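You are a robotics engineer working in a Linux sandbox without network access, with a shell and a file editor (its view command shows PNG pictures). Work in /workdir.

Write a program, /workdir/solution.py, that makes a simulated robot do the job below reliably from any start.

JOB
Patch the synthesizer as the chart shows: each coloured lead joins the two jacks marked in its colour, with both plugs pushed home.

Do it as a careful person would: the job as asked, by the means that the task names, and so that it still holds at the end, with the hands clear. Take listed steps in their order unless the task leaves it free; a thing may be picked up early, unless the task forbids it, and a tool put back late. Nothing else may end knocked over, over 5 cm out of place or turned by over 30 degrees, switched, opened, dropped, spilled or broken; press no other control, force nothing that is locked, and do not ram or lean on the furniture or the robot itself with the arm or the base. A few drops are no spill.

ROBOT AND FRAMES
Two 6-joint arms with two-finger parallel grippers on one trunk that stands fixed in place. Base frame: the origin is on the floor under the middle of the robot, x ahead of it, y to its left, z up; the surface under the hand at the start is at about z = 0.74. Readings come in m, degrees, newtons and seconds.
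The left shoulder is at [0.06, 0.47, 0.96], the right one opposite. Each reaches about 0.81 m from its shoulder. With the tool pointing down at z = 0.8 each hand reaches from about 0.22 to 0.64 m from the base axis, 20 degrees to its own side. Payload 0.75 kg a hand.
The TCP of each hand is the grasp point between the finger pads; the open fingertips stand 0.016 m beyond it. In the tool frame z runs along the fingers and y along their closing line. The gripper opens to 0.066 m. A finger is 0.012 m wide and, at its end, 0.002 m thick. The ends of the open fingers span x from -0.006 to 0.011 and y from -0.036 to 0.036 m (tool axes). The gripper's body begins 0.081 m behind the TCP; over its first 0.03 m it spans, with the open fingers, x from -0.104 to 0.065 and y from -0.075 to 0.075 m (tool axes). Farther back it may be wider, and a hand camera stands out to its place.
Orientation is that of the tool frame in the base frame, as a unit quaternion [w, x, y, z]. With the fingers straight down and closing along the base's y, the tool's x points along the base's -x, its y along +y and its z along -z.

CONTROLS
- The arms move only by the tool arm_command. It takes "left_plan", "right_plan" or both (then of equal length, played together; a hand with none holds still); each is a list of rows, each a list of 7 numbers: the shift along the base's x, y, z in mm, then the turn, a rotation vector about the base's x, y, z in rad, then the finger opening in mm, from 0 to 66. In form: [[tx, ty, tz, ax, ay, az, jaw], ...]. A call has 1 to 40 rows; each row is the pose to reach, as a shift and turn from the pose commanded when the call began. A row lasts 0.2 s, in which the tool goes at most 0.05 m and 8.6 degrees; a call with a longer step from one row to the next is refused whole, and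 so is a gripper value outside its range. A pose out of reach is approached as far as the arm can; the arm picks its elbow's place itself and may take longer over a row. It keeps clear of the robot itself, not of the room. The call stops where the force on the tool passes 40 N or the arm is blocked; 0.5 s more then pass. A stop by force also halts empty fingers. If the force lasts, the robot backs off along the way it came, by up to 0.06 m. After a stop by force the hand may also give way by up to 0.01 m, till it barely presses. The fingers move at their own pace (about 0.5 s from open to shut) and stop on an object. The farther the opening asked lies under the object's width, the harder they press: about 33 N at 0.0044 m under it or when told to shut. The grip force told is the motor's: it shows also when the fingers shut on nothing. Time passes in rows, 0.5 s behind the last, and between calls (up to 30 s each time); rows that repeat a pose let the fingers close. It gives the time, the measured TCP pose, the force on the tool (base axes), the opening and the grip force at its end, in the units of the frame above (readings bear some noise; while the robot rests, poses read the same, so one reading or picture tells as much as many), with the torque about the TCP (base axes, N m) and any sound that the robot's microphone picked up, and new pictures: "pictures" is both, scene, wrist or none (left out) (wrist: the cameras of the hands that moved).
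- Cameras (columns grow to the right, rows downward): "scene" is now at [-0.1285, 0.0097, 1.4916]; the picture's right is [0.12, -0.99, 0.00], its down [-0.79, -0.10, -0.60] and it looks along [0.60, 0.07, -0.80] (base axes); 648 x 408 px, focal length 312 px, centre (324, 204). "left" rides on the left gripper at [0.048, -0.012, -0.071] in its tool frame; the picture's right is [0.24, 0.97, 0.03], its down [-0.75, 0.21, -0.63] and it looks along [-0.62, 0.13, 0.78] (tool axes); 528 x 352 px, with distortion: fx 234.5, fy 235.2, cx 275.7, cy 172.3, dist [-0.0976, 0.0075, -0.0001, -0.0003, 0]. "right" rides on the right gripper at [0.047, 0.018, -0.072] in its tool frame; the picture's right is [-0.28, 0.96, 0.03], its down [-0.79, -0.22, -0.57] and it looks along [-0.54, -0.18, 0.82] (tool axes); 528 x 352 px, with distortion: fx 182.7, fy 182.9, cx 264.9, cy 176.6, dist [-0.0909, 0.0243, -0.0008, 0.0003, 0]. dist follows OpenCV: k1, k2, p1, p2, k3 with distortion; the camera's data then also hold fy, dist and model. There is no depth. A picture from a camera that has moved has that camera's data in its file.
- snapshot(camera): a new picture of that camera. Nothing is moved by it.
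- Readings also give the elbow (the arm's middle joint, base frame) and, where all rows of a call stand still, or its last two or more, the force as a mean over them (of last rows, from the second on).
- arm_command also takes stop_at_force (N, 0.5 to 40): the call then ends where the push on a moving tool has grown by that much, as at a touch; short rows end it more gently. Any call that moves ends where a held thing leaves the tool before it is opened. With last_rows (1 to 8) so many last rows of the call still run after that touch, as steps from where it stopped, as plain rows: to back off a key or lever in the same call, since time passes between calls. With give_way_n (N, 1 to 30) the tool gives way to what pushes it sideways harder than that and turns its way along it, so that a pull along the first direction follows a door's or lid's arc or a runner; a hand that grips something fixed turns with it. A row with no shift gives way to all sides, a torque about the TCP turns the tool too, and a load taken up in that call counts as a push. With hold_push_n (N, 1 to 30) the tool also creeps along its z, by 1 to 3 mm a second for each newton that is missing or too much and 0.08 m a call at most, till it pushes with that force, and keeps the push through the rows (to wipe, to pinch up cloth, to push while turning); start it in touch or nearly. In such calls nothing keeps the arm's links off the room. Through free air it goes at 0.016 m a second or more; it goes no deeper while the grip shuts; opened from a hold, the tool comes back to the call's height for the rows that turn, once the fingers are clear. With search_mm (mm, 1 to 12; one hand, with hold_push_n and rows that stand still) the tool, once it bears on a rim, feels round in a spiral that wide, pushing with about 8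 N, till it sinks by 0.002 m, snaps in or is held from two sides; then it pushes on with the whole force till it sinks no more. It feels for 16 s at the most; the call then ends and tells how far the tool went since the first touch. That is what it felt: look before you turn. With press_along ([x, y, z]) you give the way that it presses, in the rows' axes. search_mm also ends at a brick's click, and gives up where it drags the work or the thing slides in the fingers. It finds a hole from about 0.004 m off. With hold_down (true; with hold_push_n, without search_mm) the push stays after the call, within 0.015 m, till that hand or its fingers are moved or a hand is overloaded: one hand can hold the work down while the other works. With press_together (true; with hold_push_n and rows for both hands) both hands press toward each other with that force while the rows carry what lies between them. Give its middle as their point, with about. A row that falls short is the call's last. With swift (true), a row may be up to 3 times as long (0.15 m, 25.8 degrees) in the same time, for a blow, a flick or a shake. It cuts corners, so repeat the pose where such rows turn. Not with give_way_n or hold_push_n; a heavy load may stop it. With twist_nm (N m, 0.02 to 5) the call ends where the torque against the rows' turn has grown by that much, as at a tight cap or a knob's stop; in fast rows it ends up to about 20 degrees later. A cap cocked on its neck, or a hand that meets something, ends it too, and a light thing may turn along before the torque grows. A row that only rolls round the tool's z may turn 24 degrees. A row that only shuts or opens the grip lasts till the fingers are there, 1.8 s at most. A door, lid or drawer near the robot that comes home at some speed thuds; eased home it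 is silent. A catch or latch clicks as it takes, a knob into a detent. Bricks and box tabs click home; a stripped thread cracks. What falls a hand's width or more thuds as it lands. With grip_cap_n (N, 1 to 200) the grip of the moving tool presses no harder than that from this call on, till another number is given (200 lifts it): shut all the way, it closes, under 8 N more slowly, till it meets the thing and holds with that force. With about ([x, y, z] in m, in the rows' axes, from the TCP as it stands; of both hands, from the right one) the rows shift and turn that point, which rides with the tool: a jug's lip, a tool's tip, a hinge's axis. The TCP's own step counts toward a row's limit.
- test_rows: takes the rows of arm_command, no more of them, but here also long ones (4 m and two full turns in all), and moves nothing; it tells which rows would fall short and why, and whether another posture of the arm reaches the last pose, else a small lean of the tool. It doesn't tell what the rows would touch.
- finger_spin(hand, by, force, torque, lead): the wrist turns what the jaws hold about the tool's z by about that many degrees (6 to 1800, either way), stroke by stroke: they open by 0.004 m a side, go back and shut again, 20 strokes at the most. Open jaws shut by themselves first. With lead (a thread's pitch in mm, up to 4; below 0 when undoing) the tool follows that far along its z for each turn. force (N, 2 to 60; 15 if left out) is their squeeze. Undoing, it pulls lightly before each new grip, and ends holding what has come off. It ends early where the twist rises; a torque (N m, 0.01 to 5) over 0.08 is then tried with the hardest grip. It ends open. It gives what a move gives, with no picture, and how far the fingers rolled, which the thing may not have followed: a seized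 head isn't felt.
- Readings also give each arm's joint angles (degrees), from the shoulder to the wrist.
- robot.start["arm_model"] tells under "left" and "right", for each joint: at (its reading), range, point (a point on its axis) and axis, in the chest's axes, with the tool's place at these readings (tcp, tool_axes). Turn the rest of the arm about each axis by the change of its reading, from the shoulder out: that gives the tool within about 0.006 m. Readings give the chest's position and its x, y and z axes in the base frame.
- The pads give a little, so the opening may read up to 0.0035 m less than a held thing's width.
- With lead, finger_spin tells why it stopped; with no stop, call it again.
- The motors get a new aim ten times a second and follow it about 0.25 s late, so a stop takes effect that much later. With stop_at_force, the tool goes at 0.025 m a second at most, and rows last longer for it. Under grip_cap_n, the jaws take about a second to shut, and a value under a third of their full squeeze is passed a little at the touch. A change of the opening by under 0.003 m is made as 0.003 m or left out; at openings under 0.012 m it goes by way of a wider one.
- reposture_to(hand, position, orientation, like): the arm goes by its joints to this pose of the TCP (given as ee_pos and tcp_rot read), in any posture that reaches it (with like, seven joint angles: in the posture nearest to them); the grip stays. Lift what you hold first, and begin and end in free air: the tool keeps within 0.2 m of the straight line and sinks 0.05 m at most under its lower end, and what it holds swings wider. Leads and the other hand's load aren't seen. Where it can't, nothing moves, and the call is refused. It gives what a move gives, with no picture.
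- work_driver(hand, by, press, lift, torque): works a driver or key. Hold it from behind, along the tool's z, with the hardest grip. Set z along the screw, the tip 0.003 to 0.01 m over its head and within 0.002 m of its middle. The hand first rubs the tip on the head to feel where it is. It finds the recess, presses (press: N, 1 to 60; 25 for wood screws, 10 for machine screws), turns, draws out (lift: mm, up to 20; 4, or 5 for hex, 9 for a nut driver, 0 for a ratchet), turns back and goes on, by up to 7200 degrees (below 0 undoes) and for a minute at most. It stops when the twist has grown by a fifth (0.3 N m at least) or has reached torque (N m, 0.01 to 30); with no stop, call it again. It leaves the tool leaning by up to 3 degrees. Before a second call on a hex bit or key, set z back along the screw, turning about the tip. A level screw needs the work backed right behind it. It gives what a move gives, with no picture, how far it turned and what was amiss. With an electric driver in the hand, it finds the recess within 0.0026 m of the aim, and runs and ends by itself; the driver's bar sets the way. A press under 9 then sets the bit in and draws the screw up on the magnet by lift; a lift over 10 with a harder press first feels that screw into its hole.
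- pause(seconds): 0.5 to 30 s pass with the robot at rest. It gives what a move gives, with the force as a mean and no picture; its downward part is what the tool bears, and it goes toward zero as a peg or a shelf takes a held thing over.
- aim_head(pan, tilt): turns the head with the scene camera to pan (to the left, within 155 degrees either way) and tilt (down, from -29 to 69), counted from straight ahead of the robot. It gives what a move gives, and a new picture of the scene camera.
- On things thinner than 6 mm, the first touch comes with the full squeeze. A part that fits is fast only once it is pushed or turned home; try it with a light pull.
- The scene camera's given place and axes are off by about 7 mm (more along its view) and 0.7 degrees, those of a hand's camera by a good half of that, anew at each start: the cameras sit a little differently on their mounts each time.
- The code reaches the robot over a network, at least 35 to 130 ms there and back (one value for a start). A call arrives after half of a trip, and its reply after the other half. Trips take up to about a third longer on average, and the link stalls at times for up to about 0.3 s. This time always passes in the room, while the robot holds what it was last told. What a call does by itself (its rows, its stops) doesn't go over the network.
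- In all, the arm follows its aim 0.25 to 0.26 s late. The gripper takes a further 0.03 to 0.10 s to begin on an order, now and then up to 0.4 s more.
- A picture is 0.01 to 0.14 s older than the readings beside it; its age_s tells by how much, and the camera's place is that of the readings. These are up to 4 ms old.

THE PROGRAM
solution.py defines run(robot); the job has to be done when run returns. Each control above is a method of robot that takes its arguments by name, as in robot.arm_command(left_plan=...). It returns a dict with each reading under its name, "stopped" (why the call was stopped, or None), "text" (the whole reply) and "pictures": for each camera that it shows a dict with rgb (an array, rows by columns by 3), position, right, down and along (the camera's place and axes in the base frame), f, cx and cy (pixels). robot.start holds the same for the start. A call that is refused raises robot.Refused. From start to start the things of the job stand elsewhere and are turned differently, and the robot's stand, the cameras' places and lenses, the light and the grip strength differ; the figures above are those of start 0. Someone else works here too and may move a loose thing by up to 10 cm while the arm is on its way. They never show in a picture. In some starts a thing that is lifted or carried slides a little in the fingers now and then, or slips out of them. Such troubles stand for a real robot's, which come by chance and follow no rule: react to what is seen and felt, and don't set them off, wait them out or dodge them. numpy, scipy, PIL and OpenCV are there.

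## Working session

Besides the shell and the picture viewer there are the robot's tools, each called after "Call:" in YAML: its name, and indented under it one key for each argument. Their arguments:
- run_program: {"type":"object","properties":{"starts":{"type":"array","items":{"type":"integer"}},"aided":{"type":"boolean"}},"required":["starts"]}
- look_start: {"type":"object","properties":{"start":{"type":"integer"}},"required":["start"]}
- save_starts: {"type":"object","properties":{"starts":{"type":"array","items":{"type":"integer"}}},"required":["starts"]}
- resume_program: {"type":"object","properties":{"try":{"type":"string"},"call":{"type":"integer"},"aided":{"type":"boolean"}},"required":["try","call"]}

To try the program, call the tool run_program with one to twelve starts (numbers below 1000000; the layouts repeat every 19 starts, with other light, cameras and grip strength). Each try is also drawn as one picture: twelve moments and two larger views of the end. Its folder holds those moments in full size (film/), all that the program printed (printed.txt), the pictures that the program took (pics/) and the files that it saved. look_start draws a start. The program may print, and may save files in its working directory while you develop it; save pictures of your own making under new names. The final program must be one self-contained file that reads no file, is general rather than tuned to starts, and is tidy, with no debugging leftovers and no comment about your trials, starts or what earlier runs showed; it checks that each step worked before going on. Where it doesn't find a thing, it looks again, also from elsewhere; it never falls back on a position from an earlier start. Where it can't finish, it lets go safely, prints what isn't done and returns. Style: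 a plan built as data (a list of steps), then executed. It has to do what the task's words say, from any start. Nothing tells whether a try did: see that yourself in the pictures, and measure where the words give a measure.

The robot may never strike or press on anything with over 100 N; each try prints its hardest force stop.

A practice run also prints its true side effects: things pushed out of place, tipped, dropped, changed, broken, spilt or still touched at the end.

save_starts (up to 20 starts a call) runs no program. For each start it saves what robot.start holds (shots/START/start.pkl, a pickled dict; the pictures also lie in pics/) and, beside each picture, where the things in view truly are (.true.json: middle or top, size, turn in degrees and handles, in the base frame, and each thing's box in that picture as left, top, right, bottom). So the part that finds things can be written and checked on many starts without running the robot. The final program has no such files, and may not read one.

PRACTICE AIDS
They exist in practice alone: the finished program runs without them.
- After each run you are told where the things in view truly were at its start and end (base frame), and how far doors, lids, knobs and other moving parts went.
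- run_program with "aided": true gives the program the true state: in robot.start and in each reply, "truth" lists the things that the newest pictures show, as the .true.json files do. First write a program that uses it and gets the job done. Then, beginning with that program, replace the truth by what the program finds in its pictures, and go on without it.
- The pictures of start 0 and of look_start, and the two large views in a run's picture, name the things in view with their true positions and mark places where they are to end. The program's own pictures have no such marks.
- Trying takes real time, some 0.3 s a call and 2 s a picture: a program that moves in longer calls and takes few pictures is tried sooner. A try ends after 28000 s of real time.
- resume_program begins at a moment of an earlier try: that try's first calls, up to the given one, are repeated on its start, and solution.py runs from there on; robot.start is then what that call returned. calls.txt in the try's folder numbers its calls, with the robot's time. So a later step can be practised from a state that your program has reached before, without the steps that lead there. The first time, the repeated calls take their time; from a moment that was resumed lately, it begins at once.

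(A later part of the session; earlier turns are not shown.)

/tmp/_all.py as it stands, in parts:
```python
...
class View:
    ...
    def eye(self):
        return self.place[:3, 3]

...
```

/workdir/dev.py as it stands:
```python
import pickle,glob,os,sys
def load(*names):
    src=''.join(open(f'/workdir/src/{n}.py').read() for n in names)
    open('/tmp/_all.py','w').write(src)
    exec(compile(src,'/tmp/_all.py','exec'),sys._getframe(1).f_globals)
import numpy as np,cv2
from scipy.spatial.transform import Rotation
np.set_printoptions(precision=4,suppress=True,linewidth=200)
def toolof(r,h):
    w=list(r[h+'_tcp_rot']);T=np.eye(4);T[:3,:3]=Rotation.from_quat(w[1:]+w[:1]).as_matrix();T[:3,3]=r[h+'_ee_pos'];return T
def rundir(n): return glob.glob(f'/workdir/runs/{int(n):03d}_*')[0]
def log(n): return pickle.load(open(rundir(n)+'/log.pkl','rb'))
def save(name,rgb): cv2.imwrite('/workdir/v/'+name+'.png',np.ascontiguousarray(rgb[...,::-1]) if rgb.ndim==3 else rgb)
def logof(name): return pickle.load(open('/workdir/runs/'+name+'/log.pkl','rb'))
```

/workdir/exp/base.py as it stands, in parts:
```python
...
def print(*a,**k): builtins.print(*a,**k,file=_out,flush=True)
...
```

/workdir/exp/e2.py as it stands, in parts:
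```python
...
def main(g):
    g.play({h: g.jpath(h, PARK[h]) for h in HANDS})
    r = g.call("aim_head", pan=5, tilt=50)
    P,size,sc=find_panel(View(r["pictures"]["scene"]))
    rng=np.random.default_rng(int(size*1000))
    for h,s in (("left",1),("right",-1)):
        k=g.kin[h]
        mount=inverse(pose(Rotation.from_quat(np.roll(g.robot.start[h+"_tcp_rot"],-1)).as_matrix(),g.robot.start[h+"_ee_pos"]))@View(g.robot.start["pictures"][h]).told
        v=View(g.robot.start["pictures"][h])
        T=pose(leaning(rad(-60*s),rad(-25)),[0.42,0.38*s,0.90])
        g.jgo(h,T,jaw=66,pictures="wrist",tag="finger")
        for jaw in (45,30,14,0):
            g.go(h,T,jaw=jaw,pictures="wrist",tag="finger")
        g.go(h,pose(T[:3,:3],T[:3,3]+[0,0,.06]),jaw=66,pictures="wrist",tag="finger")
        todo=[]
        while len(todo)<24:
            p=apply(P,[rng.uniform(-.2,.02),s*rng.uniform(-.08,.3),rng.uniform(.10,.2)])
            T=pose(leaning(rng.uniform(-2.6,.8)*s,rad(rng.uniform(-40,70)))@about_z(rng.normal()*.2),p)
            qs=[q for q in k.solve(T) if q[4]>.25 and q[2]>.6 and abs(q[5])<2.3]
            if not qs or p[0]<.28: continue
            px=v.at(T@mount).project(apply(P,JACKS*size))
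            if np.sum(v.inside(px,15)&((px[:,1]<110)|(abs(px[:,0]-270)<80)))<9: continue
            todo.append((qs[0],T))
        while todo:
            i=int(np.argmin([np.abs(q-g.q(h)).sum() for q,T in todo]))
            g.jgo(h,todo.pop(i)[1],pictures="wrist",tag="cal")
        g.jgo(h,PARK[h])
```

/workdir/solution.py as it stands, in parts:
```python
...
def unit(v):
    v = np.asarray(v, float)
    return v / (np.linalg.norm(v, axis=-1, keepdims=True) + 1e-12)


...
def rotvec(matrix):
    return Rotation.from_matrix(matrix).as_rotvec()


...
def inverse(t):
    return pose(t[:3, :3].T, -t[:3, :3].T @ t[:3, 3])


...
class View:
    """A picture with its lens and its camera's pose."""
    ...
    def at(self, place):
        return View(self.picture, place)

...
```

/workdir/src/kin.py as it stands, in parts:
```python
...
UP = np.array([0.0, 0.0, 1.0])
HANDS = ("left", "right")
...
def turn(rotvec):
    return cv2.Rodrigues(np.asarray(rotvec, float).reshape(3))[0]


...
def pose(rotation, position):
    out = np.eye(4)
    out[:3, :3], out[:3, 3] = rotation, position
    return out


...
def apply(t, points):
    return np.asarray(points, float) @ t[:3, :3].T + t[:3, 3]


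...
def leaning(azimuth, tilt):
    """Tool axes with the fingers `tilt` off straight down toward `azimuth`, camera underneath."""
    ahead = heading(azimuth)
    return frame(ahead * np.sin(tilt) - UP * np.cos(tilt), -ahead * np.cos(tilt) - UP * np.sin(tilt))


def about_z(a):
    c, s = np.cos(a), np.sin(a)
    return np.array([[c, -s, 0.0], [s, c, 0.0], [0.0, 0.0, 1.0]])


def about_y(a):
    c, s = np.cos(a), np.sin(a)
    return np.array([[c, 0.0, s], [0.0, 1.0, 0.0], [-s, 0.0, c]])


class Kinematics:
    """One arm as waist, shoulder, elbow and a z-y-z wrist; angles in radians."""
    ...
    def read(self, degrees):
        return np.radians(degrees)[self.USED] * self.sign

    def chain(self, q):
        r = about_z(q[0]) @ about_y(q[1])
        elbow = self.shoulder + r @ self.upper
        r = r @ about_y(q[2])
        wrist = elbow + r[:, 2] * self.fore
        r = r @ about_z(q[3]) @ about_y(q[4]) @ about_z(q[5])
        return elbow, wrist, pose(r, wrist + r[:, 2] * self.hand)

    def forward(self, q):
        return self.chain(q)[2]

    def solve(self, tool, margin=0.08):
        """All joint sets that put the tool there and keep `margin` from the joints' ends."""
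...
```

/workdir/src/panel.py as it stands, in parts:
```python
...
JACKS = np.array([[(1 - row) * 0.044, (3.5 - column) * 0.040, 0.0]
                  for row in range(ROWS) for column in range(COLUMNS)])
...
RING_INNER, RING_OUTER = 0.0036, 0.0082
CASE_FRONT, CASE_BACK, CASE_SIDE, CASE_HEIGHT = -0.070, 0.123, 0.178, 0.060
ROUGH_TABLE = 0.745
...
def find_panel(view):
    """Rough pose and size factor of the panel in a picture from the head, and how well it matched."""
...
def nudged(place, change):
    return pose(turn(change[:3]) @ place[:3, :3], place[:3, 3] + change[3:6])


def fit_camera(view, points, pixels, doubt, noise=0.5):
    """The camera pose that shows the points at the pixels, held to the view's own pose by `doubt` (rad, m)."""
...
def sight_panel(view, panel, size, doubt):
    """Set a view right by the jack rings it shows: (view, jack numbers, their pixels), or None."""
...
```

```bash
cd /workdir; grep cmd runs/005_start0/out.txt | sed 's/  */ /g;s/\[ /[/g;s/ \]/]/g' | awk 'NR<=45{print} NR>45 && NR<=78{sub(/.*q \[/,"q [");print}' | sed 's/\[[^][]*\]$//'
```

```text
 cmd [0. 0. 0.] meas [-4.2 2.6 -8.6] q [-48.4 23. 96.1 35.9 30.7 -54.2] gap [-0.03 -0.3 -0.85 0.72 0.17 -0.85] [-3.5, 4.0, 1.7] 
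 cmd [0. 0. 0.] meas [-4.2 2.3 -9.4] q [-48.4 23.1 96.1 35.9 30.7 -54.2] gap [-0.03 -0.4 -0.85 0.72 0.17 -0.85] [-3.8, 5.2, 0.3] 
 cmd [0. 0. 0.] meas [-4.2 2.3 -9.4] q [-48.4 23.1 96.1 35.9 30.7 -54.2] gap [-0.03 -0.4 -0.85 0.72 0.17 -0.85] [-3.8, 4.7, 1.2] 
 cmd [2. 0. 0.] meas [-3.3 2.7 -10.9] q [-48.4 23.3 95.9 36. 30.7 -54.2] gap [0.17 -0.38 -1.02 0.33 0.18 -0.42] [-5.1, 6.7, 0.8] 
 cmd [4. 0. 0.] meas [-2.2 2.6 -11.5] q [-48.3 23.6 95.6 36.2 30.9 -54.4] gap [0.26 -0.45 -1.09 -0.15 -0.01 0.22] [-5.0, 5.8, -0.4] 
 cmd [6. 0. 0.] meas [-0.1 1.7 -10.4] q [-48.2 23.8 95.1 35.9 31.1 -54.3] gap [0.36 -0.43 -0.96 -0.14 -0.19 0.56] [-6.0, 5.5, 0.2] 
 cmd [8. 0. 0.] meas [2.8 2.1 -10.8] q [-48. 24.2 94.6 35.6 31. -53.8] gap [0.35 -0.6 -0.83 -0.13 -0.07 0.5] [-6.1, 6.0, 1.8] 
 cmd [10. 0. 0.] meas [4.6 1.5 -10.7] q [-47.8 24.4 94.2 35.3 31.1 -53.3] gap [0.34 -0.58 -0.81 -0.11 -0.15 0.43] [-6.4, 6.1, -0.1] 
 cmd [8. 0. 0.] meas [4.9 1.4 -10.5] q [-47.8 24.4 94.1 35.4 31.1 -53.3] gap [0.15 -0.8 -0.33 0.07 -0.17 -0.] [-1.1, 1.7, 2.3] 
 cmd [6. 0. 0.] meas [5.3 1.7 -10.4] q [-47.8 24.4 94.1 35.6 31.1 -53.5] gap [-0.04 -1.03 0.04 0.16 -0.19 -0.24] [2.1, -1.5, 1.8] 
 cmd [4. 0. 0.] meas [3.8 3.7 -13.4] q [-47.8 24.4 94.7 36. 31.1 -54.] gap [-0.24 -1.25 -0.19 0.05 -0.21 -0.18] [3.8, -4.9, 0.6] 
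 cmd [2. 0. 0.] meas [2.3 3.1 -14.6] q [-48. 24.5 94.9 36.2 31.1 -54.4] gap [-0.23 -1.58 -0.02 0.13 -0.22 -0.22] [4.2, -5.2, -1.0] 
 cmd [0. 0. 0.] meas [0.3 2.6 -16.2] q [-48.2 24.5 95.1 36.4 31.1 -54.9] gap [-0.23 -1.8 0.15 0.22 -0.23 -0.15] [5.1, -4.8, -1.0] 
 cmd [-2. 0. 0.] meas [-2. 3.9 -19.1] q [-48.4 24.5 95.6 36.8 31.1 -55.4] gap [-0.22 -2.02 0.01 0.1 -0.24 -0.09] [6.2, -6.2, -2.0] 
 cmd [-4. 0. 0.] meas [-4.3 4.1 -19.5] q [-48.6 24.3 96. 37.1 31.1 -55.8] gap [-0.22 -2.04 -0.03 0.08 -0.25 -0.13] [6.7, -6.7, -1.8] 
 cmd [-6. 0. 0.] meas [-5.6 3.8 -19.] q [-48.7 24.1 96.2 37.2 31.1 -56.] gap [-0.32 -2.06 0.12 0.26 -0.25 -0.36] [7.1, -6.8, -1.8] 
 cmd [-8. 0. 0.] meas [-8.5 4.3 -19.5] q [-49. 23.8 96.9 37.8 31.1 -56.8] gap [-0.22 -1.97 -0.22 -0.06 -0.25 -0.] [6.4, -6.1, -1.9] 
 cmd [-10. 0. 0.] meas [-10.8 3.3 -18.9] q [-49.3 23.6 97.1 37.9 31.1 -57.2] gap [-0.13 -1.99 -0.07 0.12 -0.25 -0.04] [6.3, -5.8, -1.8] 
 cmd [-8. 0. 0.] meas [-10.8 3.4 -18.9] q [-49.3 23.6 97.1 38. 31.1 -57.2] gap [0.08 -1.77 -0.42 -0.26 -0.25 0.4] [2.8, -4.8, -3.1] 
 cmd [-6. 0. 0.] meas [-11.2 3.3 -19.3] q [-49.3 23.6 97.1 37.7 31.1 -57.] gap [0.28 -1.56 -0.78 -0.24 -0.25 0.64] [-0.6, 1.0, -2.3] 
 cmd [-4. 0. 0.] meas [-9.9 2.5 -17.6] q [-49.2 23.6 96.8 37.4 31. -56.5] gap [0.38 -1.34 -0.83 -0.22 -0.15 0.57] [-2.6, 4.2, -1.6] 
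 cmd [-2. 0. 0.] meas [-8.3 2.9 -16.4] q [-49. 23.5 96.6 37. 31. -56.] gap [0.38 -1.02 -0.99 -0.1 -0.14 0.51] [-3.7, 1.9, -1.3] 
 cmd [0. 0. 0.] meas [-5.6 3.9 -14.9] q [-48.6 23.5 96.3 36.8 31. -55.6] gap [0.17 -0.8 -1.05 -0.18 -0.13 0.55] [-5.2, 3.9, -1.4] 
 cmd [0. 0. 2.] meas [-5. 3.1 -13.6] q [-48.6 23.5 96.1 36.5 31.1 -55.2] gap [0.17 -0.97 -1. -0.2 0.02 0.51] [-3.6, 4.1, -1.2] 
 cmd [0. 0. 4.] meas [-5.1 3.6 -13.7] q [-48.6 23.5 96. 36.3 31.4 -55.1] gap [0.17 -1.15 -1.04 -0.31 -0.02 0.78] [-2.2, 2.8, -1.5] 
 cmd [0. 0. 6.] meas [-4.7 3.5 -12.] q [-48.6 23.5 95.7 35.8 31.8 -54.4] gap [0.17 -1.32 -0.89 -0.12 -0.16 0.44] [-1.5, 0.6, -1.9] 
 cmd [0. 0. 8.] meas [-5.5 3.9 -12.7] q [-48.6 23.5 95.7 35.6 32. -54.1] gap [0.17 -1.49 -1.04 -0.22 -0.1 0.49] [-1.0, 0.7, -4.0] 
 cmd [0. 0. 10.] meas [-5.5 3.7 -11.9] q [-48.6 23.5 95.5 35.2 32.2 -53.8] gap [0.17 -1.66 -1. -0.12 -0.04 0.54] [-0.3, 0.3, -3.9] 
 cmd [0. 0. 8.] meas [-5.4 3.7 -11.9] q [-48.6 23.5 95.5 35.3 32.2 -53.8] gap [0.17 -1.49 -0.84 0.08 -0.3 0.19] [-0.2, 1.0, -2.0] 
 cmd [0. 0. 6.] meas [-4.5 3.1 -11.4] q [-48.6 23.5 95.5 35.6 32. -53.8] gap [0.17 -1.32 -0.69 0.08 -0.36 -0.16] [-0.5, 0.5, -0.2] 
 cmd [0. 0. 4.] meas [-4.1 2.6 -10.9] q [-48.6 23.5 95.5 35.9 31.8 -54.2] gap [0.17 -1.15 -0.54 0.09 -0.42 -0.12] [0.8, -1.7, 0.3] 
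 cmd [0. 0. 2.] meas [-3.3 1.5 -10.3] q [-48.6 23.5 95.5 36.2 31.4 -54.5] gap [0.17 -0.97 -0.4 0.1 -0.28 -0.19] [1.2, -1.4, 0.1] 
 cmd [0. 0. 0.] meas [-2.9 1. -9.9] q [-48.6 23.5 95.4 36.5 31.3 -54.9] gap [0.17 -0.8 -0.15 0.12 -0.43 -0.15] [2.0, -1.8, 1.5] 
 cmd [0. 0. -2.] meas [-2.6 0.7 -9.9] q [-48.6 23.5 95.6 36.8 30.9 -55.3] gap [0.17 -0.62 -0.21 0.14 -0.29 -0.13] [1.2, -1.7, 1.0] 
 cmd [0. 0. -4.] meas [-2.1 0.2 -9.8] q [-48.6 23.6 95.6 37.1 30.7 -55.6] gap [0.17 -0.54 -0.08 0.16 -0.34 -0.2] [0.1, -0.9, 2.7] 
 cmd [0. 0. -6.] meas [-2.5 0.7 -11.3] q [-48.6 23.6 95.9 37.5 30.4 -56.1] gap [0.17 -0.36 -0.24 0.09 -0.29 -0.09] [0.4, -0.1, 3.2] 
 cmd [0. 0. -8.] meas [-2.3 0.5 -13.9] q [-48.6 23.9 95.9 37.7 30.2 -56.2] gap [0.17 -0.48 -0.11 0.23 -0.34 -0.37] [-0.2, -0.3, 3.2] 
 cmd [0. 0. -10.] meas [-1.9 0. -15.9] q [-48.6 24.2 95.9 38.1 30. -56.8] gap [0.17 -0.59 0.02 0.17 -0.39 -0.17] [-0.5, -1.2, 3.3] 
 cmd [0. 0. -8.] meas [-2.5 0.7 -17.4] q [-48.6 24.2 96.1 38.1 29.9 -56.9] gap [0.17 -0.78 -0.31 -0.17 -0.04 0.33] [0.4, -2.9, 0.6] 
 cmd [0. 0. -6.] meas [-3. 1.2 -17.9] q [-48.6 24.2 96.1 37.8 30.1 -56.7] gap [0.17 -0.96 -0.44 -0.21 0.01 0.51] [-1.0, 0.2, -0.4] 
 cmd [0. 0. -4.] meas [-3.4 1.7 -18.1] q [-48.6 24.2 96.1 37.6 30.2 -56.5] gap [0.17 -1.14 -0.58 -0.34 0.16 0.7] [0.9, -2.1, -1.3] 
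 cmd [0. 0. -2.] meas [-4.1 2.4 -18.9] q [-48.6 24.2 96.1 37.2 30.6 -56.] gap [0.17 -1.32 -0.71 -0.26 0.01 0.57] [-1.1, -0.6, -2.7] 
 cmd [0. 0. 0.] meas [-5. 3.3 -19.5] q [-48.6 24.2 96.1 36.8 30.9 -55.6] gap [0.17 -1.5 -0.85 -0.18 -0.03 0.55] [-0.6, 1.3, -3.5] 
 cmd [0. 0. 0.] meas [-5. 3.3 -19.5] q [-48.6 24.2 96.1 36.8 30.9 -55.6] gap [0.17 -1.5 -0.85 -0.18 -0.03 0.55] [-0.3, 0.8, -2.9] 
 cmd [0. 0. 0.] meas [-5. 3.3 -19.5] q [-48.6 24.2 96.1 36.8 30.9 -55.6] gap [0.17 -1.5 -0.85 -0.18 -0.03 0.55] [0.5, -0.3, -3.3] 
q [-46.6 24.2 96.1 36.6 31. -55.1] gap [0.17 -1.5 -0.85 0.02 -0.13 0.05] [0.5, -0.9, -2.6] 
q [-46.3 24.2 96.1 36.4 30.8 -54.9] gap [0.17 -1.5 -0.85 0.22 0.07 -0.15] [-1.0, -0.5, -3.4] 
q [-46.2 24.1 95.7 36.3 31.3 -54.8] gap [0.37 -1.4 -0.45 0.32 -0.43 -0.25] [-1.0, 0.1, -2.7] 
q [-46.2 24.2 95.7 36.4 31.4 -54.8] gap [0.07 -1.5 -0.45 0.22 -0.53 -0.25] [-1.3, 2.9, -1.4] 
q [-46.2 24.2 95.7 36.5 31. -55.] gap [-0.23 -1.5 -0.45 0.12 -0.13 -0.05] [2.0, -1.9, -1.4] 
q [-46.6 24.2 95.7 36.5 31.1 -55.3] gap [-0.13 -1.5 -0.45 0.12 -0.23 0.25] [0.6, 0.8, -2.1] 
q [-46.9 24.2 95.7 36.5 31.2 -55.1] gap [-0.13 -1.5 -0.45 0.12 -0.33 0.05] [2.6, -0.4, -1.9] 
q [-47.1 24.2 95.7 36.1 31.4 -54.9] gap [-0.23 -1.5 -0.45 0.52 -0.53 -0.15] [0.3, 0.3, -2.1] 
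q [-47.2 24.2 95.7 36.1 30.9 -54.8] gap [-0.43 -1.5 -0.45 0.52 -0.03 -0.25] [3.8, -4.7, -2.3] 
q [-47.8 24.2 95.6 36.5 30.9 -54.9] gap [-0.13 -1.5 -0.35 0.12 -0.03 -0.15] [5.4, -4.9, -1.7] 
q [-48. 24.2 95.6 36.6 30.9 -55.1] gap [-0.23 -1.5 -0.35 0.02 -0.03 0.05] [4.6, -2.6, -2.7] 
q [-48. 25. 95.6 36.5 30.8 -55.1] gap [-0.23 -0.3 -0.35 0.12 0.07 0.05] [-0.8, 0.5, 2.6] 
q [-48. 25.5 95.7 36.3 30.9 -54.9] gap [-0.23 -0.5 -0.45 0.32 -0.03 -0.15] [-2.7, 3.5, 1.3] 
q [-48. 25.8 95.7 36.3 31. -54.6] gap [-0.23 -0.5 -0.45 0.32 -0.13 -0.45] [-1.3, 3.8, 1.8] 
q [-48.1 25.9 95.7 36.7 31.2 -55.3] gap [-0.13 -0.9 -0.45 -0.08 -0.33 0.25] [-0.6, 0.3, 1.5] 
q [-48.1 25.9 95.7 36.4 31.1 -55.] gap [-0.13 -1.2 -0.45 0.22 -0.23 -0.05] [-1.7, 1.4, -1.6] 
q [-48.1 25.9 95.7 36. 31.4 -54.6] gap [-0.13 -1.5 -0.45 0.62 -0.53 -0.45] [-1.3, 2.1, -2.8] 
q [-48.1 25.9 95.7 35.9 31.2 -54.5] gap [-0.13 -1.8 -0.45 0.72 -0.33 -0.55] [0.2, -0.5, -2.8] 
q [-48.1 25.8 95.6 36.9 30.8 -55.7] gap [-0.13 -2. -0.35 -0.28 0.07 0.65] [5.0, -4.8, -2.4] 
q [-48.1 25.6 95.6 36.3 31. -55.] gap [-0.13 -2.1 -0.35 0.32 -0.13 -0.05] [2.1, -3.2, -4.8] 
q [-48.1 25.2 95.6 36.4 30.9 -54.7] gap [-0.13 -2. -0.35 0.22 -0.03 -0.35] [4.0, -4.7, -3.1] 
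q [-48.1 25. 95.6 36.3 31.3 -54.8] gap [-0.13 -2.1 -0.35 0.32 -0.43 -0.25] [1.6, -0.5, -4.9] 
q [-48.1 24.7 97.5 36.3 30.7 -54.7] gap [-0.13 -1.8 -0.25 0.32 0.17 -0.35] [5.7, -6.5, -2.4] 
q [-48.1 24.7 97.7 36.6 30.8 -55.2] gap [-0.13 -1.8 -0.15 0.02 0.07 0.15] [6.1, -6.3, -3.7] 
q [-48.1 24.7 98.3 36.7 30.7 -55.4] gap [-0.13 -1.8 -0.45 -0.08 0.17 0.35] [4.0, -3.7, -3.4] 
q [-48.1 24.7 98.2 35.9 31.2 -54.7] gap [-0.13 -1.8 -0.65 0.72 -0.33 -0.35] [0.7, -0.6, -4.2] 
q [-48.1 24.7 98. 36.2 30.8 -54.5] gap [-0.13 -1.8 -0.75 0.42 0.07 -0.55] [3.0, -1.9, -2.4] 
q [-48.1 24.6 97.7 35.9 30.9 -54.4] gap [-0.13 -1.7 -0.75 0.72 -0.03 -0.65] [-0.1, 1.3, -4.4] 
q [-48.1 24.6 97.3 36.4 31.3 -54.6] gap [-0.13 -1.7 -0.65 0.22 -0.43 -0.45] [0.2, -0.9, -3.4] 
q [-48.1 24.6 96.9 35.8 31.3 -54.5] gap [-0.13 -1.7 -0.55 0.82 -0.43 -0.55] [-1.1, 1.2, -4.2] 
q [-48.1 24.6 96.7 36.4 31.3 -54.6] gap [-0.13 -1.7 -0.65 0.22 -0.43 -0.45] [-0.8, -0.4, -3.4] 
q [-48.1 24.6 96.3 36.3 31.3 -54.7] gap [-0.13 -1.7 -0.55 0.32 -0.43 -0.35] [-0.4, 2.3, -3.5] 
q [-48.1 24.6 95.9 36.4 31.6 -54.8] gap [-0.13 -1.7 -0.45 0.22 -0.73 -0.25] [0.8, 0.1, -2.4] 
```

```bash
cd /workdir && cat >> src/kin.py <<'E'

    def axes(self, q):
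        elbow, wrist, tool = self.chain(q)
        waist = about_z(q[0])
        forearm = waist @ about_y(q[1] + q[2]) @ about_z(q[3])
        return (np.array([UP, waist[:, 1], waist[:, 1], forearm[:, 2], forearm[:, 1], tool[:3, 2]]),
                np.array([self.shoulder, self.shoulder, elbow, wrist, wrist, wrist]))

    def torques(self, q, point, force):
        axes, pivots = self.axes(q)
        return np.sum(axes * np.cross(point - pivots, force), axis=1)

    def weight(self, q):
        """Rough torques (N m) of the arm's own weight."""
        elbow, wrist, tool = self.chain(q)
        out = np.zeros(6)
        for newtons, point, joints in ((7.8, 0.3 * self.shoulder + 0.7 * elbow, 2), (7.2, 0.37 * elbow + 0.63 * wrist, 3),
                                       (6.5, apply(tool, [-0.01, 0, -0.1]), 6)):
            out[:joints] += self.torques(q, point, -UP * newtons)[:joints]
        return out
E
cat > t2.py <<'E'
from dev import *; load('kin','cam','panel')
L=log(5); st=pickle.load(open(f'shots/0/start.pkl','rb'));h='left'
k=Kinematics(st['arm_model'][h],pose(np.eye(3),[0,0,.96]))
C=pose(leaning(np.radians(-20),np.radians(40)),[.47,.1,.92]);G=[];TA=[]
for n,tag,kw,r in L[2:]:
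    if h+'_plan' not in kw: continue
    row=np.array(kw[h+'_plan'][-1]);C=pose(turn(row[3:6])@C[:3,:3],C[:3,3]+row[:3]/1000)
    q=k.read(r[h+'_joint angles'])
    G.append(min(k.solve(C),key=lambda a:np.abs(a-q).sum())-q)
    TA.append(k.torques(q,k.forward(q)[:3,3],r[h+'_force'])+k.axes(q)[0]@r[h+'_moment'])
G=np.array(G);TA=np.array(TA)
for j in range(6):
    p=np.polyfit(G[:,j],TA[:,j],1);print(j,p,np.std(TA[:,j]),np.std(TA[:,j]-np.polyval(p,G[:,j])))
for i in list(range(0,40,3))+list(range(50,74,2)): print(np.degrees(G[i]).round(2),TA[i].round(2))
print()
for i in range(73,106): print(np.degrees(G[i][3:]).round(2),TA[i][3:].round(2),end='\n' if i%2 else '   |   ')
# gravity dependence
X={}
for s in (3,6,8):
  L=logof(f'004_start{s}'); st=pickle.load(open(f'shots/{s}/start.pkl','rb'))
  for h in HANDS:
    k=Kinematics(st['arm_model'][h],pose(np.eye(3),[0,0,.96]))
    C=toolof(st,h);C[:3,:3]=np.diag([-1,1,-1.]);C[2,3]+=.007;rec=[];qp=k.read(st[h+'_joint angles'])
    for n,tag,kw,r in L:
        if h+'_plan' not in kw: continue
        row=np.array(kw[h+'_plan'][-1]);C=pose(turn(row[3:6])@C[:3,:3],C[:3,3]+row[:3]/1000)
        q=k.read(r[h+'_joint angles'])
        rec.append((np.degrees(min(k.solve(C,0),key=lambda a:np.abs(a-q).sum())-q),np.degrees(q-qp),k.weight(q)));qp=q
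    g,d,w=np.array(rec).transpose(1,0,2)
    o=[]
    for j in (0,1,2,4):
        m=np.abs(d[:,j])>1.5;sg=np.sign(d[m,j]);ww=w[m,max(j,1)]
        A=np.c_[ww,sg,sg*ww];c=np.linalg.lstsq(A,g[m,j])[0];o.append(f"{c.round(2)} {np.std(A@c-g[m,j]):.2f}")
    print(s,h,*o,w.mean(0).round(1))
E
python3 t2.py
```

```text
0 [-0.6755 -0.0556] 0.39855288502706865 0.39854796739107806
1 [-85.9102  -1.2322] 0.938293853023472 0.6401501918424997
2 [-192.42     -1.5029] 1.2307722773081364 0.7739623230439321
3 [-0.5655 -0.0348] 0.16744164267692324 0.16741669532843212
4 [-24.2618  -0.191 ] 0.5927763000478546 0.5859196062007268
5 [-2.8088 -0.0059] 0.05586940445927043 0.05242720799859216
[ 0.18 -0.33 -1.07  0.32  0.18 -0.39] [ 0.77 -0.09  2.17 -0.15  1.21  0.02]
[ 0.36 -0.56 -0.88 -0.14 -0.07  0.52] [ 0.23 -0.64  1.81 -0.19  1.09 -0.02]
[-0.03 -0.99 -0.01  0.15 -0.19 -0.22] [ 0.14 -0.98 -1.28  0.25 -0.35  0.07]
[-0.22 -1.76  0.1   0.2  -0.23 -0.13] [-0.18  0.17 -1.74  0.24 -1.    0.06]
[-0.31 -2.01  0.07  0.25 -0.25 -0.34] [-0.15  0.45 -2.31  0.3  -1.29  0.03]
[ 0.09 -1.73 -0.47 -0.28 -0.26  0.42] [-0.85  1.41 -0.51 -0.03 -0.68  0.03]
[ 0.39 -0.98 -1.04 -0.12 -0.14  0.53] [-0.56  0.86  1.61 -0.35  0.51 -0.05]
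[ 0.18 -1.1  -1.09 -0.32 -0.02  0.8 ] [ 0.35  0.9   1.54 -0.19  0.61 -0.05]
[ 0.18 -1.62 -1.05 -0.13 -0.04  0.56] [-0.03  2.05  1.47 -0.26  0.22 -0.03]
[ 0.18 -1.1  -0.59  0.08 -0.42 -0.1 ] [-0.39 -0.12 -0.52  0.04 -0.24  0.05]
[ 0.18 -0.58 -0.26  0.12 -0.29 -0.1 ] [-0.19 -0.48 -0.83  0.09 -0.25  0.02]
[ 0.18 -0.43 -0.16  0.21 -0.34 -0.35] [-0.15 -1.61 -1.07  0.16 -0.12  0.03]
[ 0.18 -0.92 -0.49 -0.22  0.01  0.54] [-0.3   0.16  0.29 -0.09 -0.   -0.03]
[ 0.18 -1.46 -0.9  -0.2  -0.03  0.57] [ 0.3   1.87  1.6  -0.2   0.4  -0.03]
[-0.22 -1.46 -0.4   0.   -0.03  0.07] [ 0.54  1.14 -0.59  0.2  -0.5   0.05]
[-0.22 -0.46 -0.51  0.3  -0.03 -0.13] [ 0.46 -0.49  0.82 -0.11  0.56 -0.07]
[-0.12 -0.86 -0.51 -0.1  -0.33  0.27] [-0.06 -0.65 -0.22  0.05  0.1   0.03]
[-0.12 -1.46 -0.51  0.6  -0.53 -0.43] [ 0.37  1.56  1.64 -0.17  0.5  -0.03]
[-0.12 -1.96 -0.41 -0.3   0.07  0.67] [-0.08  0.83 -1.3   0.12 -0.84 -0.04]
[-0.12 -1.96 -0.4   0.2  -0.03 -0.33] [-0.41  1.38 -0.7  -0.   -0.68 -0.  ]
[-0.12 -1.76 -0.3   0.3   0.17 -0.33] [-0.5   0.74 -1.83  0.14 -1.12 -0.01]
[-0.12 -1.76 -0.5  -0.1   0.17  0.37] [-0.06  1.33 -0.63  0.07 -0.65 -0.  ]
[-0.12 -1.76 -0.8   0.4   0.07 -0.53] [ 0.34  1.15 -0.13  0.08 -0.17  0.03]
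[-0.12 -1.66 -0.7   0.2  -0.43 -0.43] [-0.34  1.84  1.03 -0.07  0.11  0.12]
[-0.12 -1.66 -0.7   0.2  -0.43 -0.43] [-0.5   1.79  1.24 -0.25  0.09  0.01]
[-0.12 -1.66 -0.5   0.2  -0.73 -0.23] [ 0.36  1.36  0.81 -0.07  0.24  0.01]

[ 0.6  -0.34  0.07] [-0.15  0.04 -0.13]
[ 0.1  -0.34 -0.03] [ 0.01 -0.21  0.04]   |   [ 0.4  -0.14 -0.03] [ 0.02 -0.46 -0.02]
[ 0.1  -0.04 -0.03] [-0.01 -0.85 -0.04]   |   [ 0.4   0.06 -0.13] [-0.08 -0.37 -0.03]
[ 0.1   0.07 -0.13] [-0.11 -0.54 -0.06]   |   [ 0.4   0.07 -0.13] [-0.01 -0.5  -0.02]
[ 0.1   0.07 -0.13] [-0.15  0.07 -0.04]   |   [ 0.3   0.07 -0.13] [-0.02 -0.24 -0.04]
[ 0.    0.07 -0.13] [-0.01 -0.16  0.02]   |   [ 0.2   0.07 -0.13] [-0.06 -0.1  -0.01]
[ 0.3  -0.13 -0.33] [ 0.   -0.34  0.02]   |   [ 0.2   0.17 -0.33] [ 0.15 -0.69  0.03]
[ 0.4  -0.23 -0.33] [ 0.01 -0.26  0.13]   |   [ 0.4  -0.33 -0.33] [-0.17 -0.1  -0.06]
[ 0.4  -0.53 -0.33] [-0.11  0.32 -0.04]   |   [ 0.5  -0.13 -0.23] [-0.07 -0.48  0.03]
[ 0.5  -0.43 -0.23] [-0.11  0.08  0.04]   |   [ 0.7  -0.73 -0.63] [-0.23  0.55 -0.02]
[ 0.9  -0.53 -0.63] [-0.21  0.61 -0.06]   |   [ 0.9  -0.83 -0.63] [-0.31  0.26 -0.07]
[ 0.9  -0.63 -0.63] [-0.07  0.07 -0.1 ]   |   [ 0.4  -0.13 -0.23] [-0.02 -0.8  -0.05]
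[ 0.4  -0.03  0.07] [ 0.11 -0.87 -0.03]   |   [ 0.2  -0.33  0.27] [-0.07 -0.66 -0.17]
[ 0.2  -0.43 -0.23] [-0.13 -0.18 -0.06]   |   [ 0.7  -0.43 -0.53] [-0.03 -0.48  0.01]
[ 0.2  -0.33 -0.23] [ 0.07 -0.98 -0.03]   |   [ 0.4  -0.23 -0.53] [ 0.05 -0.7   0.02]
[ 0.4  -0.23 -0.83] [ 0.17 -0.83  0.07]   |   [ 0.6  -0.33 -0.93] [ 0.07 -0.03  0.14]
[ 0.6  -0.33 -1.13] [ 0.05 -0.33  0.11]   |   [ 0.7  -0.23 -1.03] [ 0.13 -0.17  0.14]
3 left [ 0.01  0.45 -0.04] 0.14 [-0.18  0.31  0.06] 0.22 [-0.05 -0.01  0.13] 0.38 [-1.03  0.11  0.03] 0.25 [ 0.   6.4  3.1  0.  -0.  -0. ]
3 right [-0.01  0.91 -0.11] 0.13 [-0.16  0.58  0.02] 0.19 [-0.06  0.55 -0.03] 0.34 [-0.86  0.2   0.13] 0.33 [ 0.   5.9  3.1  0.  -0.  -0. ]
6 left [ 0.    1.   -0.13] 0.17 [-0.19  0.37  0.06] 0.20 [-0.07 -0.4   0.31] 0.31 [-0.82  0.14  0.83] 0.28 [ 0.   6.   3.1 -0.  -0.   0. ]
6 right [-0.01  0.31 -0.02] 0.18 [-0.17  0.    0.12] 0.30 [-0.08  0.59  0.03] 0.49 [-0.67  0.12  0.38] 0.22 [ 0.   5.9  3.2  0.   0.  -0. ]
8 left [-0.02  0.81 -0.1 ] 0.16 [-0.16  0.3   0.07] 0.21 [-0.1   1.49 -0.34] 0.43 [-0.51  0.25  0.13] 0.33 [ 0.   5.4  3.   0.1 -0.1  0. ]
8 right [0.01 0.06 0.02] 0.17 [-0.19  0.49  0.05] 0.32 [ 0.15  0.85 -0.13] 0.64 [-1.95  0.06  1.28] 0.62 [ 0.   6.2  3.3  0.   0.  -0. ]
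```

```bash
cd /workdir && cat > src/arm.py <<'E'


STIFFNESS = np.array([43.0, 265.0, 227.0, 10.6, 37.0, 10.6])     # N m per rad that a joint lags its aim
STICTION = np.radians([0.28, 0.72, 0.45, 0.35, 0.2, 0.35])       # lag at which a joint begins to move
LEAST_BEND = np.radians(13)                                      # keeps the wrist off its singular posture
WIDE = 66.0


class Trouble(Exception):
    """A step did not work."""


def read_pose(reply, hand):
    return pose(Rotation.from_quat(np.roll(reply[hand + "_tcp_rot"], -1)).as_matrix(), reply[hand + "_ee_pos"])


class Arm:
    """One arm: where it truly is, and the aims that bring its soft, sticky joints to a place."""

    def __init__(self, hand, start):
        self.hand, self.side = hand, 1 if hand == "left" else -1
        self.kin = Kinematics(start["arm_model"][hand], pose(np.array(start["chest axes"]).T, start["chest position"]))
        self.offset = np.zeros(6)
        self.lag_error = np.zeros((2, 6))
        self.way = np.zeros(6)
        self.jaw = WIDE
        self.picture = start["pictures"][hand]
        self.update(start)
        self.told_mount = self.mount = inverse(self.kin.forward(self.reading)) @ View(self.picture).told
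        self.guess_aim()

    def update(self, reply):
        joints = self.kin.read(reply[self.hand + "_joint angles"])
        tool = self.kin.forward(joints)
        axes, pivots = self.kin.axes(joints)
        slope = np.cross(axes, tool[:3, 3] - pivots).T
        self.reading = joints + np.linalg.pinv(slope, 0.05) @ (reply[self.hand + "_ee_pos"] - tool[:3, 3])
        self.force = np.array(reply[self.hand + "_force"])
        self.opening = reply[self.hand + "_opening"]
        self.picture = (reply.get("pictures") or {}).get(self.hand, self.picture)

    def guess_aim(self):
        self.aim, self.aim_known = self.kin.forward(self.reading + self.lag(self.q, np.zeros(6))), False

    @property
    def q(self):
        return self.reading + self.offset

    @property
    def tool(self):
        return self.kin.forward(self.q)

    @property
    def view(self):
        return View(self.picture, self.tool @ self.mount)

    def lag(self, q, way):
        """How far the aim has to lie beyond q for joints that arrive there going this way (-1, 0, 1)."""
        learnt = (self.lag_error[0] * (1 - way) + self.lag_error[1] * (1 + way)) / 2
        return -0.85 * self.kin.weight(q) / STIFFNESS + way * STICTION + learnt

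    def posture(self, tool, near=None):
        """Joint angles for a tool pose, or None."""
        usable = [q for q in self.kin.solve(tool, 0.15) if q[4] > LEAST_BEND and q[2] > 0.5]
        return usable[0] if usable else None

    def straight(self, tool, start=None):
        """Joint angles along the straight line to a tool pose."""
        path = [self.q if start is None else start]
        first = self.kin.forward(path[0])
        shift, spin = tool[:3, 3] - first[:3, 3], rotvec(tool[:3, :3] @ first[:3, :3].T)
        count = 1 + int(max(np.linalg.norm(shift) / 0.015, np.linalg.norm(spin) / 0.1))
        for s in np.arange(1, count + 1) / count:
            q = self.posture(nudged(first, np.r_[spin, shift] * s))
            if q is None or np.abs(q - path[-1]).max() > 1.0:
                raise Trouble("the %s arm cannot go straight there" % self.hand)
            path.append(q)
        return path[1:]

    def rows(self, path, jaws, loads):
        """Rows of arm_command for joint angles, finger openings and added joint torques, and the aim they end at."""
        rows, last, aim = [], self.q, self.aim
        for q, jaw, load in zip(path, jaws, loads):
            moving = np.abs(q - last) > 0.0012
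            self.way = np.where(moving, np.sign(q - last), self.way if rows else 0.0)
            last = np.where(moving, q, last)
            aim = self.kin.forward(q - self.offset + self.lag(q, self.way) + load / STIFFNESS)
            change = np.r_[(aim[:3, 3] - self.aim[:3, 3]) * 1000, rotvec(aim[:3, :3] @ self.aim[:3, :3].T), jaw]
            rows.append([float(value) for value in change])
        return rows, aim

    def learn_lag(self, goal, before):
        """After a free move, take up what the joints that moved fell short by."""
        short = goal - self.q
        for joint in np.nonzero((self.way != 0) & (np.abs(short) < 0.025))[0]:
            self.lag_error[int(self.way[joint] > 0), joint] += 0.5 * short[joint]
        self.lag_error = np.clip(self.lag_error, -0.015, 0.015)


class Rig:
    """Both arms and the head."""

    def __init__(self, robot):
        self.robot = robot
        self.arms = {hand: Arm(hand, robot.start) for hand in HANDS}
        self.scene = robot.start["pictures"]["scene"]
        self.reply = robot.start

    def call(self, control, **arguments):
        self.reply = getattr(self.robot, control)(**arguments)
        for arm in self.arms.values():
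            arm.update(self.reply)
        self.scene = (self.reply.get("pictures") or {}).get("scene", self.scene)
        return self.reply

    def other(self, arm):
        return self.arms["left" if arm.hand == "right" else "right"]

    def look(self, arm):
        arm.picture = self.robot.snapshot(camera=arm.hand)["pictures"][arm.hand]
        return arm.view

    def fix_aim(self, arm):
        """In free air: give the arm an aim in absolute terms, so that it is known exactly."""
        if not arm.aim_known:
            self.call("reposture_to", hand=arm.hand, position=arm.aim[:3, 3].tolist(),
                      orientation=np.roll(Rotation.from_matrix(arm.aim[:3, :3]).as_quat(), 1).tolist(),
                      like=list(self.reply[arm.hand + "_joint angles"]))
            arm.aim_known = True

    def play(self, paths, jaws=None, loads=None, free=True):
        """Send one joint set a row to each of the given arms."""
        count = max(len(path) for path in paths.values())
        before = {arm: arm.q for arm in paths}
        for first in range(0, count, 40):
            part, plans, aims = slice(first, first + 40), {}, {}
            for arm, path in paths.items():
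                jaw = np.broadcast_to((jaws or {}).get(arm, arm.jaw), count)
                load = np.broadcast_to((loads or {}).get(arm, 0.0), (count, 6))
                plans[arm.hand + "_plan"], aims[arm] = arm.rows(path[part], jaw[part], load[part])
                arm.jaw = float(jaw[part][-1])
            stopped = self.call("arm_command", **plans)["stopped"]
            for arm in paths:
                arm.aim = aims[arm]
                if stopped:
                    arm.guess_aim()
            if stopped:
                raise Trouble("a move was stopped: %s" % stopped)
        for arm, path in paths.items():
            if free and arm.aim_known:
                arm.learn_lag(path[-1], before[arm])

    def move(self, paths, speed=0.2, jaws=None, free=True):
        """Take arms along joint waypoints together, easing in and out; `speed` is the tool's top speed in m/s."""
        clocks, dense = {}, {}
        for arm, path in paths.items():
            corners = [arm.q] + list(path)
            dense[arm] = np.vstack([corners[:1]] + [np.linspace(a, b, 2 + int(np.abs(b - a).max() / 0.1))[1:]
                                                    for a, b in zip(corners, corners[1:])])
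            tools = np.array([arm.kin.forward(q) for q in dense[arm]])
            steps = np.diff(tools, axis=0)
            spin = min(0.6, 0.15 + 4 * speed)
            clocks[arm] = np.r_[0, np.cumsum(1e-6 + np.max([
                np.linalg.norm(steps[:, :3, 3], axis=1) / speed,
                np.linalg.norm(steps[:, :3, :3], axis=(1, 2)) / np.sqrt(2) / spin,
                np.abs(np.diff(dense[arm], axis=0)).max(axis=1) / (1.3 * spin)], axis=0))]
        count = int(np.ceil(max(clock[-1] for clock in clocks.values()) / 0.2)) + 2
        pace = np.minimum(1, np.minimum(np.arange(1, count + 1) / 2, np.arange(count, 0, -1) / 3 - 0.2))
        share = np.cumsum(pace) / pace.sum()
        self.play({arm: np.column_stack([np.interp(share * clock[-1], clock, column) for column in dense[arm].T])
                   for arm, clock in clocks.items()}, jaws, free=free)

    def go(self, arm, tool, speed=0.2, jaw=None, free=True):
        self.move({arm: arm.straight(tool)}, speed, None if jaw is None else {arm: jaw}, free)

    def grip(self, arm, jaw, rows=1):
        arm.jaw = float(jaw)
        self.call("arm_command", **{arm.hand + "_plan": [[0.0] * 6 + [arm.jaw]] * rows})
E
cat > src/calib.py <<'E'


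class Survey:
    """The panel's place and size, with the errors of the joints and the cameras, from sightings of the jacks."""
    SPREAD = np.r_[0.05, 0.02, 0.02, 0.02, 0.05,
                   np.tile(np.r_[0.02, 0.007, 0.01, 0.04, 0.04, 0.04, [0.006] * 3, 0.003, 0.003, 0.008], 2),
                   [0.01] * 3, 0.006, 0.006, 0.015]
    PART = {"left": slice(5, 17), "right": slice(17, 29), "scene": slice(29, 35)}
    NOISE = np.diag(np.repeat([0.0016, 0.0006], 3) ** 2)

    def __init__(self, rig, panel, size):
        self.rig, self.rough = rig, (panel, size)
        self.panel, self.size = panel, size
        self.values, self.sightings = np.zeros(len(self.SPREAD)), []

    @property
    def table(self):
        return self.panel[2, 3] - CASE_HEIGHT * self.size

    @property
    def jacks(self):
        return apply(self.panel, JACKS * self.size)

    @property
    def scene(self):
        view, error = View(self.rig.scene), self.values[self.PART["scene"]]
        return view.at(view.told @ pose(turn(error[:3]), error[3:]))

    def add(self, arm, doubt):
        """Keep what the newest picture of a hand, or of the head if arm is None, shows of the jacks."""
        seen = sight_panel(arm.view if arm else self.scene, self.panel, self.size, doubt)
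        if seen is None or len(seen[1]) < 7:
            return False
        view, _, spread = fit_camera(seen[0], self.jacks[seen[1]], seen[2], (0.3, 0.3), 0.15)
        weight = np.linalg.inv(np.linalg.cholesky(spread + (self.NOISE if arm else 0)))
        place = inverse(self.panel) @ view.place
        place[:3, 3] /= self.size
        self.sightings.append((arm, arm.reading if arm else view.told, place, weight))
        return True

    def placed(self, values):
        return nudged(self.rough[0], np.r_[0, 0, values[:4]]), self.rough[1] * (1 + values[4])

    def misfits(self, values):
        panel, size = self.placed(values)
        out = []
        for arm, reading, place, weight in self.sightings:
            error = values[self.PART[arm.hand if arm else "scene"]]
            model = arm.kin.forward(reading + error[:6]) @ arm.told_mount if arm else reading
            model = model @ pose(turn(error[-6:-3]), error[-3:])
            seen = panel @ pose(place[:3, :3], place[:3, 3] * size)
            out.append(weight @ np.r_[cv2.Rodrigues(seen[:3, :3] @ model[:3, :3].T)[0][:, 0], seen[:3, 3] - model[:3, 3]])
        return np.array(out)

    def solve(self):
        for _ in range(4):
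            misfit = self.misfits(self.values)
            sizes = np.linalg.norm(misfit, axis=1, keepdims=True)
            trust = 1 / np.sqrt(1 + (sizes / max(5.0, 2 * np.median(sizes))) ** 2)
            slope = np.array([((self.misfits(self.values + step) - misfit) * trust).ravel() / 0.02
                              for step in np.diag(self.SPREAD) * 0.02]).T
            self.values = self.values - self.SPREAD * np.linalg.solve(
                slope.T @ slope + np.eye(len(self.values)), slope.T @ (misfit * trust).ravel() + self.values / self.SPREAD)
        self.panel, self.size = self.placed(self.values)
        for hand, arm in self.rig.arms.items():
            error = self.values[self.PART[hand]]
            arm.offset, arm.mount = error[:6], arm.told_mount @ pose(turn(error[6:9]), error[9:])
        return np.linalg.norm(self.misfits(self.values), axis=1)


def parked(arm):
    return arm.posture(pose(leaning(0.15 * arm.side, 0.5), [0.40, 0.55 * arm.side, 1.15]))


# Tool poses for viewing the panel: ahead of, beside and above its middle, heading inward and tilt (degrees).
SURVEY_POSES = [(-0.09, 0.20, 0.17, 60, 15), (-0.10, 0.10, 0.12, 30, 10), (-0.12, 0.10, 0.11, -25, 25),
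                (-0.06, 0.07, 0.13, -10, 55), (-0.05, 0.00, 0.12, 15, 45), (-0.04, 0.10, 0.11, 45, 20),
                (-0.02, 0.15, 0.13, 85, 45), (0.00, 0.20, 0.12, 110, 15), (-0.06, 0.17, 0.14, 75, -20),
                (-0.10, 0.12, 0.16, 0, -25), (-0.15, 0.22, 0.10, 45, 10)]


def survey_room(rig):
    """Find the panel from the head, then measure it and each arm's errors with the hand cameras."""
    for arm in rig.arms.values():
        rig.fix_aim(arm)
    rig.move({arm: [parked(arm)] for arm in rig.arms.values()})
    for pan, tilt in ((5, 48), (20, 55), (-10, 42)):
        rig.call("aim_head", pan=pan, tilt=tilt)
        panel, size, score = find_panel(View(rig.scene))
        survey = Survey(rig, panel, size)
        if score > 0.5 and survey.add(None, (0.02, 0.01)):
            break
    else:
        raise Trouble("the synthesizer was not found")
    for arm in rig.arms.values():
        yaw, count = rotvec(panel[:3, :3])[2], 0
        for x, y, z, inward, tilt in SURVEY_POSES:
            axes = leaning(yaw - arm.side * np.radians(inward), np.radians(tilt))
            spot = apply(panel, [x, y * arm.side, z])
            spot[0] = max(spot[0], 0.29)
            home = unit((arm.kin.shoulder - spot) * [1, 1, 0])
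            usable = [q for q in (arm.posture(pose(axes, spot + home * back)) for back in (0, 0.03, 0.06, 0.09)) if q is not None]
            if usable:
                rig.move({arm: usable[:1]})
                rig.grip(arm, WIDE)
                rig.look(arm)
                count += survey.add(arm, (0.06, 0.012) if count < 4 else (0.02, 0.006))
                if count == 4:
                    survey.solve()
        if count < 6:
            raise Trouble("the %s camera does not see the jacks" % arm.hand)
        survey.solve()
        rig.move({arm: [parked(arm)]})
    return survey
E
sed -i 's/0.178, 0.060/0.178, 0.058/' src/panel.py
cat > exp/harness.py <<'E'


# ---------------------------------------------------------------- development harness
import pickle, builtins, traceback, base64, zlib, io
np.set_printoptions(precision=4, suppress=True, linewidth=200)
rad = np.radians
_out = open("out.txt", "w")
def print(*a, **k): builtins.print(*a, **k, file=_out, flush=True)
class _Pickler(pickle.Pickler):
    def persistent_id(self, o):
        if isinstance(o, Proxy): return "robot"
        if isinstance(o, type) and globals().get(o.__name__) is o and o.__module__ == Proxy.__module__: return o.__name__
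class _Unpickler(pickle.Unpickler):
    def persistent_load(self, p): return PROXY if p == "robot" else globals()[p]
def _dumps(o):
    b = io.BytesIO(); _Pickler(b).dump(o); return zlib.compress(b.getvalue(), 1)
def checkpoint(state, tag=""):
    open("state_%d.bin" % PROXY.n, "wb").write(_dumps(state)); print("CHECKPOINT", PROXY.n, tag)
def keep(name, o):
    open("keep_%d_%s.bin" % (PROXY.n, name), "wb").write(_dumps(o))
def note(*a):
    print("[%d t=%.0f]" % (PROXY.n, PROXY.t), *a)
class Proxy:
    def __init__(self, robot):
        self.r = robot; self.start = robot.start; self.Refused = robot.Refused; self.log = []; self.n = RESUME_CALL; self.t = 0; self.rig = None
    def __getattr__(self, name):
        f = getattr(self.r, name)
        def g(**kw):
            self.n += 1
            r = f(**kw)
            self.t = r.get("time", self.t)
            e = dict(r); e["pictures"] = {c: {**p, "rgb": zlib.crc32(np.ascontiguousarray(p["rgb"]).tobytes())} for c, p in (r.get("pictures") or {}).items()}
            self.log.append((self.n, name, kw, e))
            extra = [l for l in r.get("text", "").split("\n") if any(w in l for w in ("sound", "heard", "short", "stopp", "click", "thud"))]
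            if extra: note("   >>", extra)
            return r
        return g
def run(robot):
    global PROXY
    PROXY = Proxy(robot)
    try:
        main(PROXY, _Unpickler(io.BytesIO(zlib.decompress(base64.b64decode(STATE)))).load() if STATE else None)
    except Exception:
        print(traceback.format_exc()); builtins.print(traceback.format_exc()[-500:])
    finally:
        pickle.dump(PROXY.log, open("log.pkl", "wb"))
def show(arm, goal=None, tag=""):
    t = arm.tool
    e = "" if goal is None else "err %s %s" % (((t - goal)[:3, 3] * 1000).round(1), np.degrees(rotvec(t[:3, :3] @ goal[:3, :3].T)).round(1))
    note(tag, arm.hand, t[:3, 3], e, "q", np.degrees(arm.q).round(), "F", arm.force, "open", arm.opening)
E
cat > build.py <<'E'
import sys,base64,os
# build.py exp [try call]
mods=open('/workdir/src/ORDER').read().split()
s=''.join(open(f'/workdir/src/{m}.py').read() for m in mods)
s+=open('/workdir/exp/harness.py').read()+open(f'/workdir/exp/{sys.argv[1]}.py').read()
if len(sys.argv)>2:
    s+=f"\nRESUME_CALL={sys.argv[3]}\nSTATE={base64.b64encode(open(f'/workdir/runs/{sys.argv[2]}/state_{sys.argv[3]}.bin','rb').read())!r}\n"
else: s+="\nRESUME_CALL=0\nSTATE=None\n"
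open('/workdir/solution.py','w').write(s)
compile(s,'solution.py','exec')
E
echo kin cam panel arm calib > src/ORDER
cat > exp/e4.py <<'E'
def main(robot,state):
    rig=Rig(robot)
    mv=rig.move
    def move(paths,*a,**k):
        mv(paths,*a,**k)
        for arm,p in paths.items(): show(arm,arm.kin.forward(p[-1]))
    rig.move=move
    sv=survey_room(rig)
    del rig.move
    note(sv.solve().round(1),sv.panel[:3,3],sv.size,"table",sv.table,"plug z",sv.table+.00675*sv.size,'len',.065*sv.size)
    for h,a in rig.arms.items(): note(np.degrees(a.offset).round(1),sv.values[sv.PART[h]][6:]*1000,np.degrees(a.lag_error).round(2).tolist())
    rig.call("aim_head",pan=5,tilt=48)
    keep("scene",sv.scene)
    for a in rig.arms.values(): a.picture={**a.picture,'rgb':a.picture['rgb']*0}
    rig.scene={**rig.scene,'rgb':rig.scene['rgb']*0}
    checkpoint((rig,sv))
    for h,spots in (("left",[(.38,.33,-90),(.55,.35,-90)]),("right",[(.36,-.18,90),(.45,-.22,90)])):
        arm=rig.arms[h]
        for x,y,az in spots:
            T=pose(leaning(rad(az),rad(-25)),[x,y,sv.table+.12])
            rig.move({arm:[arm.posture(T)]});show(arm,T)
            for i in range(3):
                rig.go(arm,T);show(arm,T)
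            keep(h,rig.look(arm))
        rig.move({arm:[parked(arm)]})
E
python3 build.py e4
```

```text
(no output)
```

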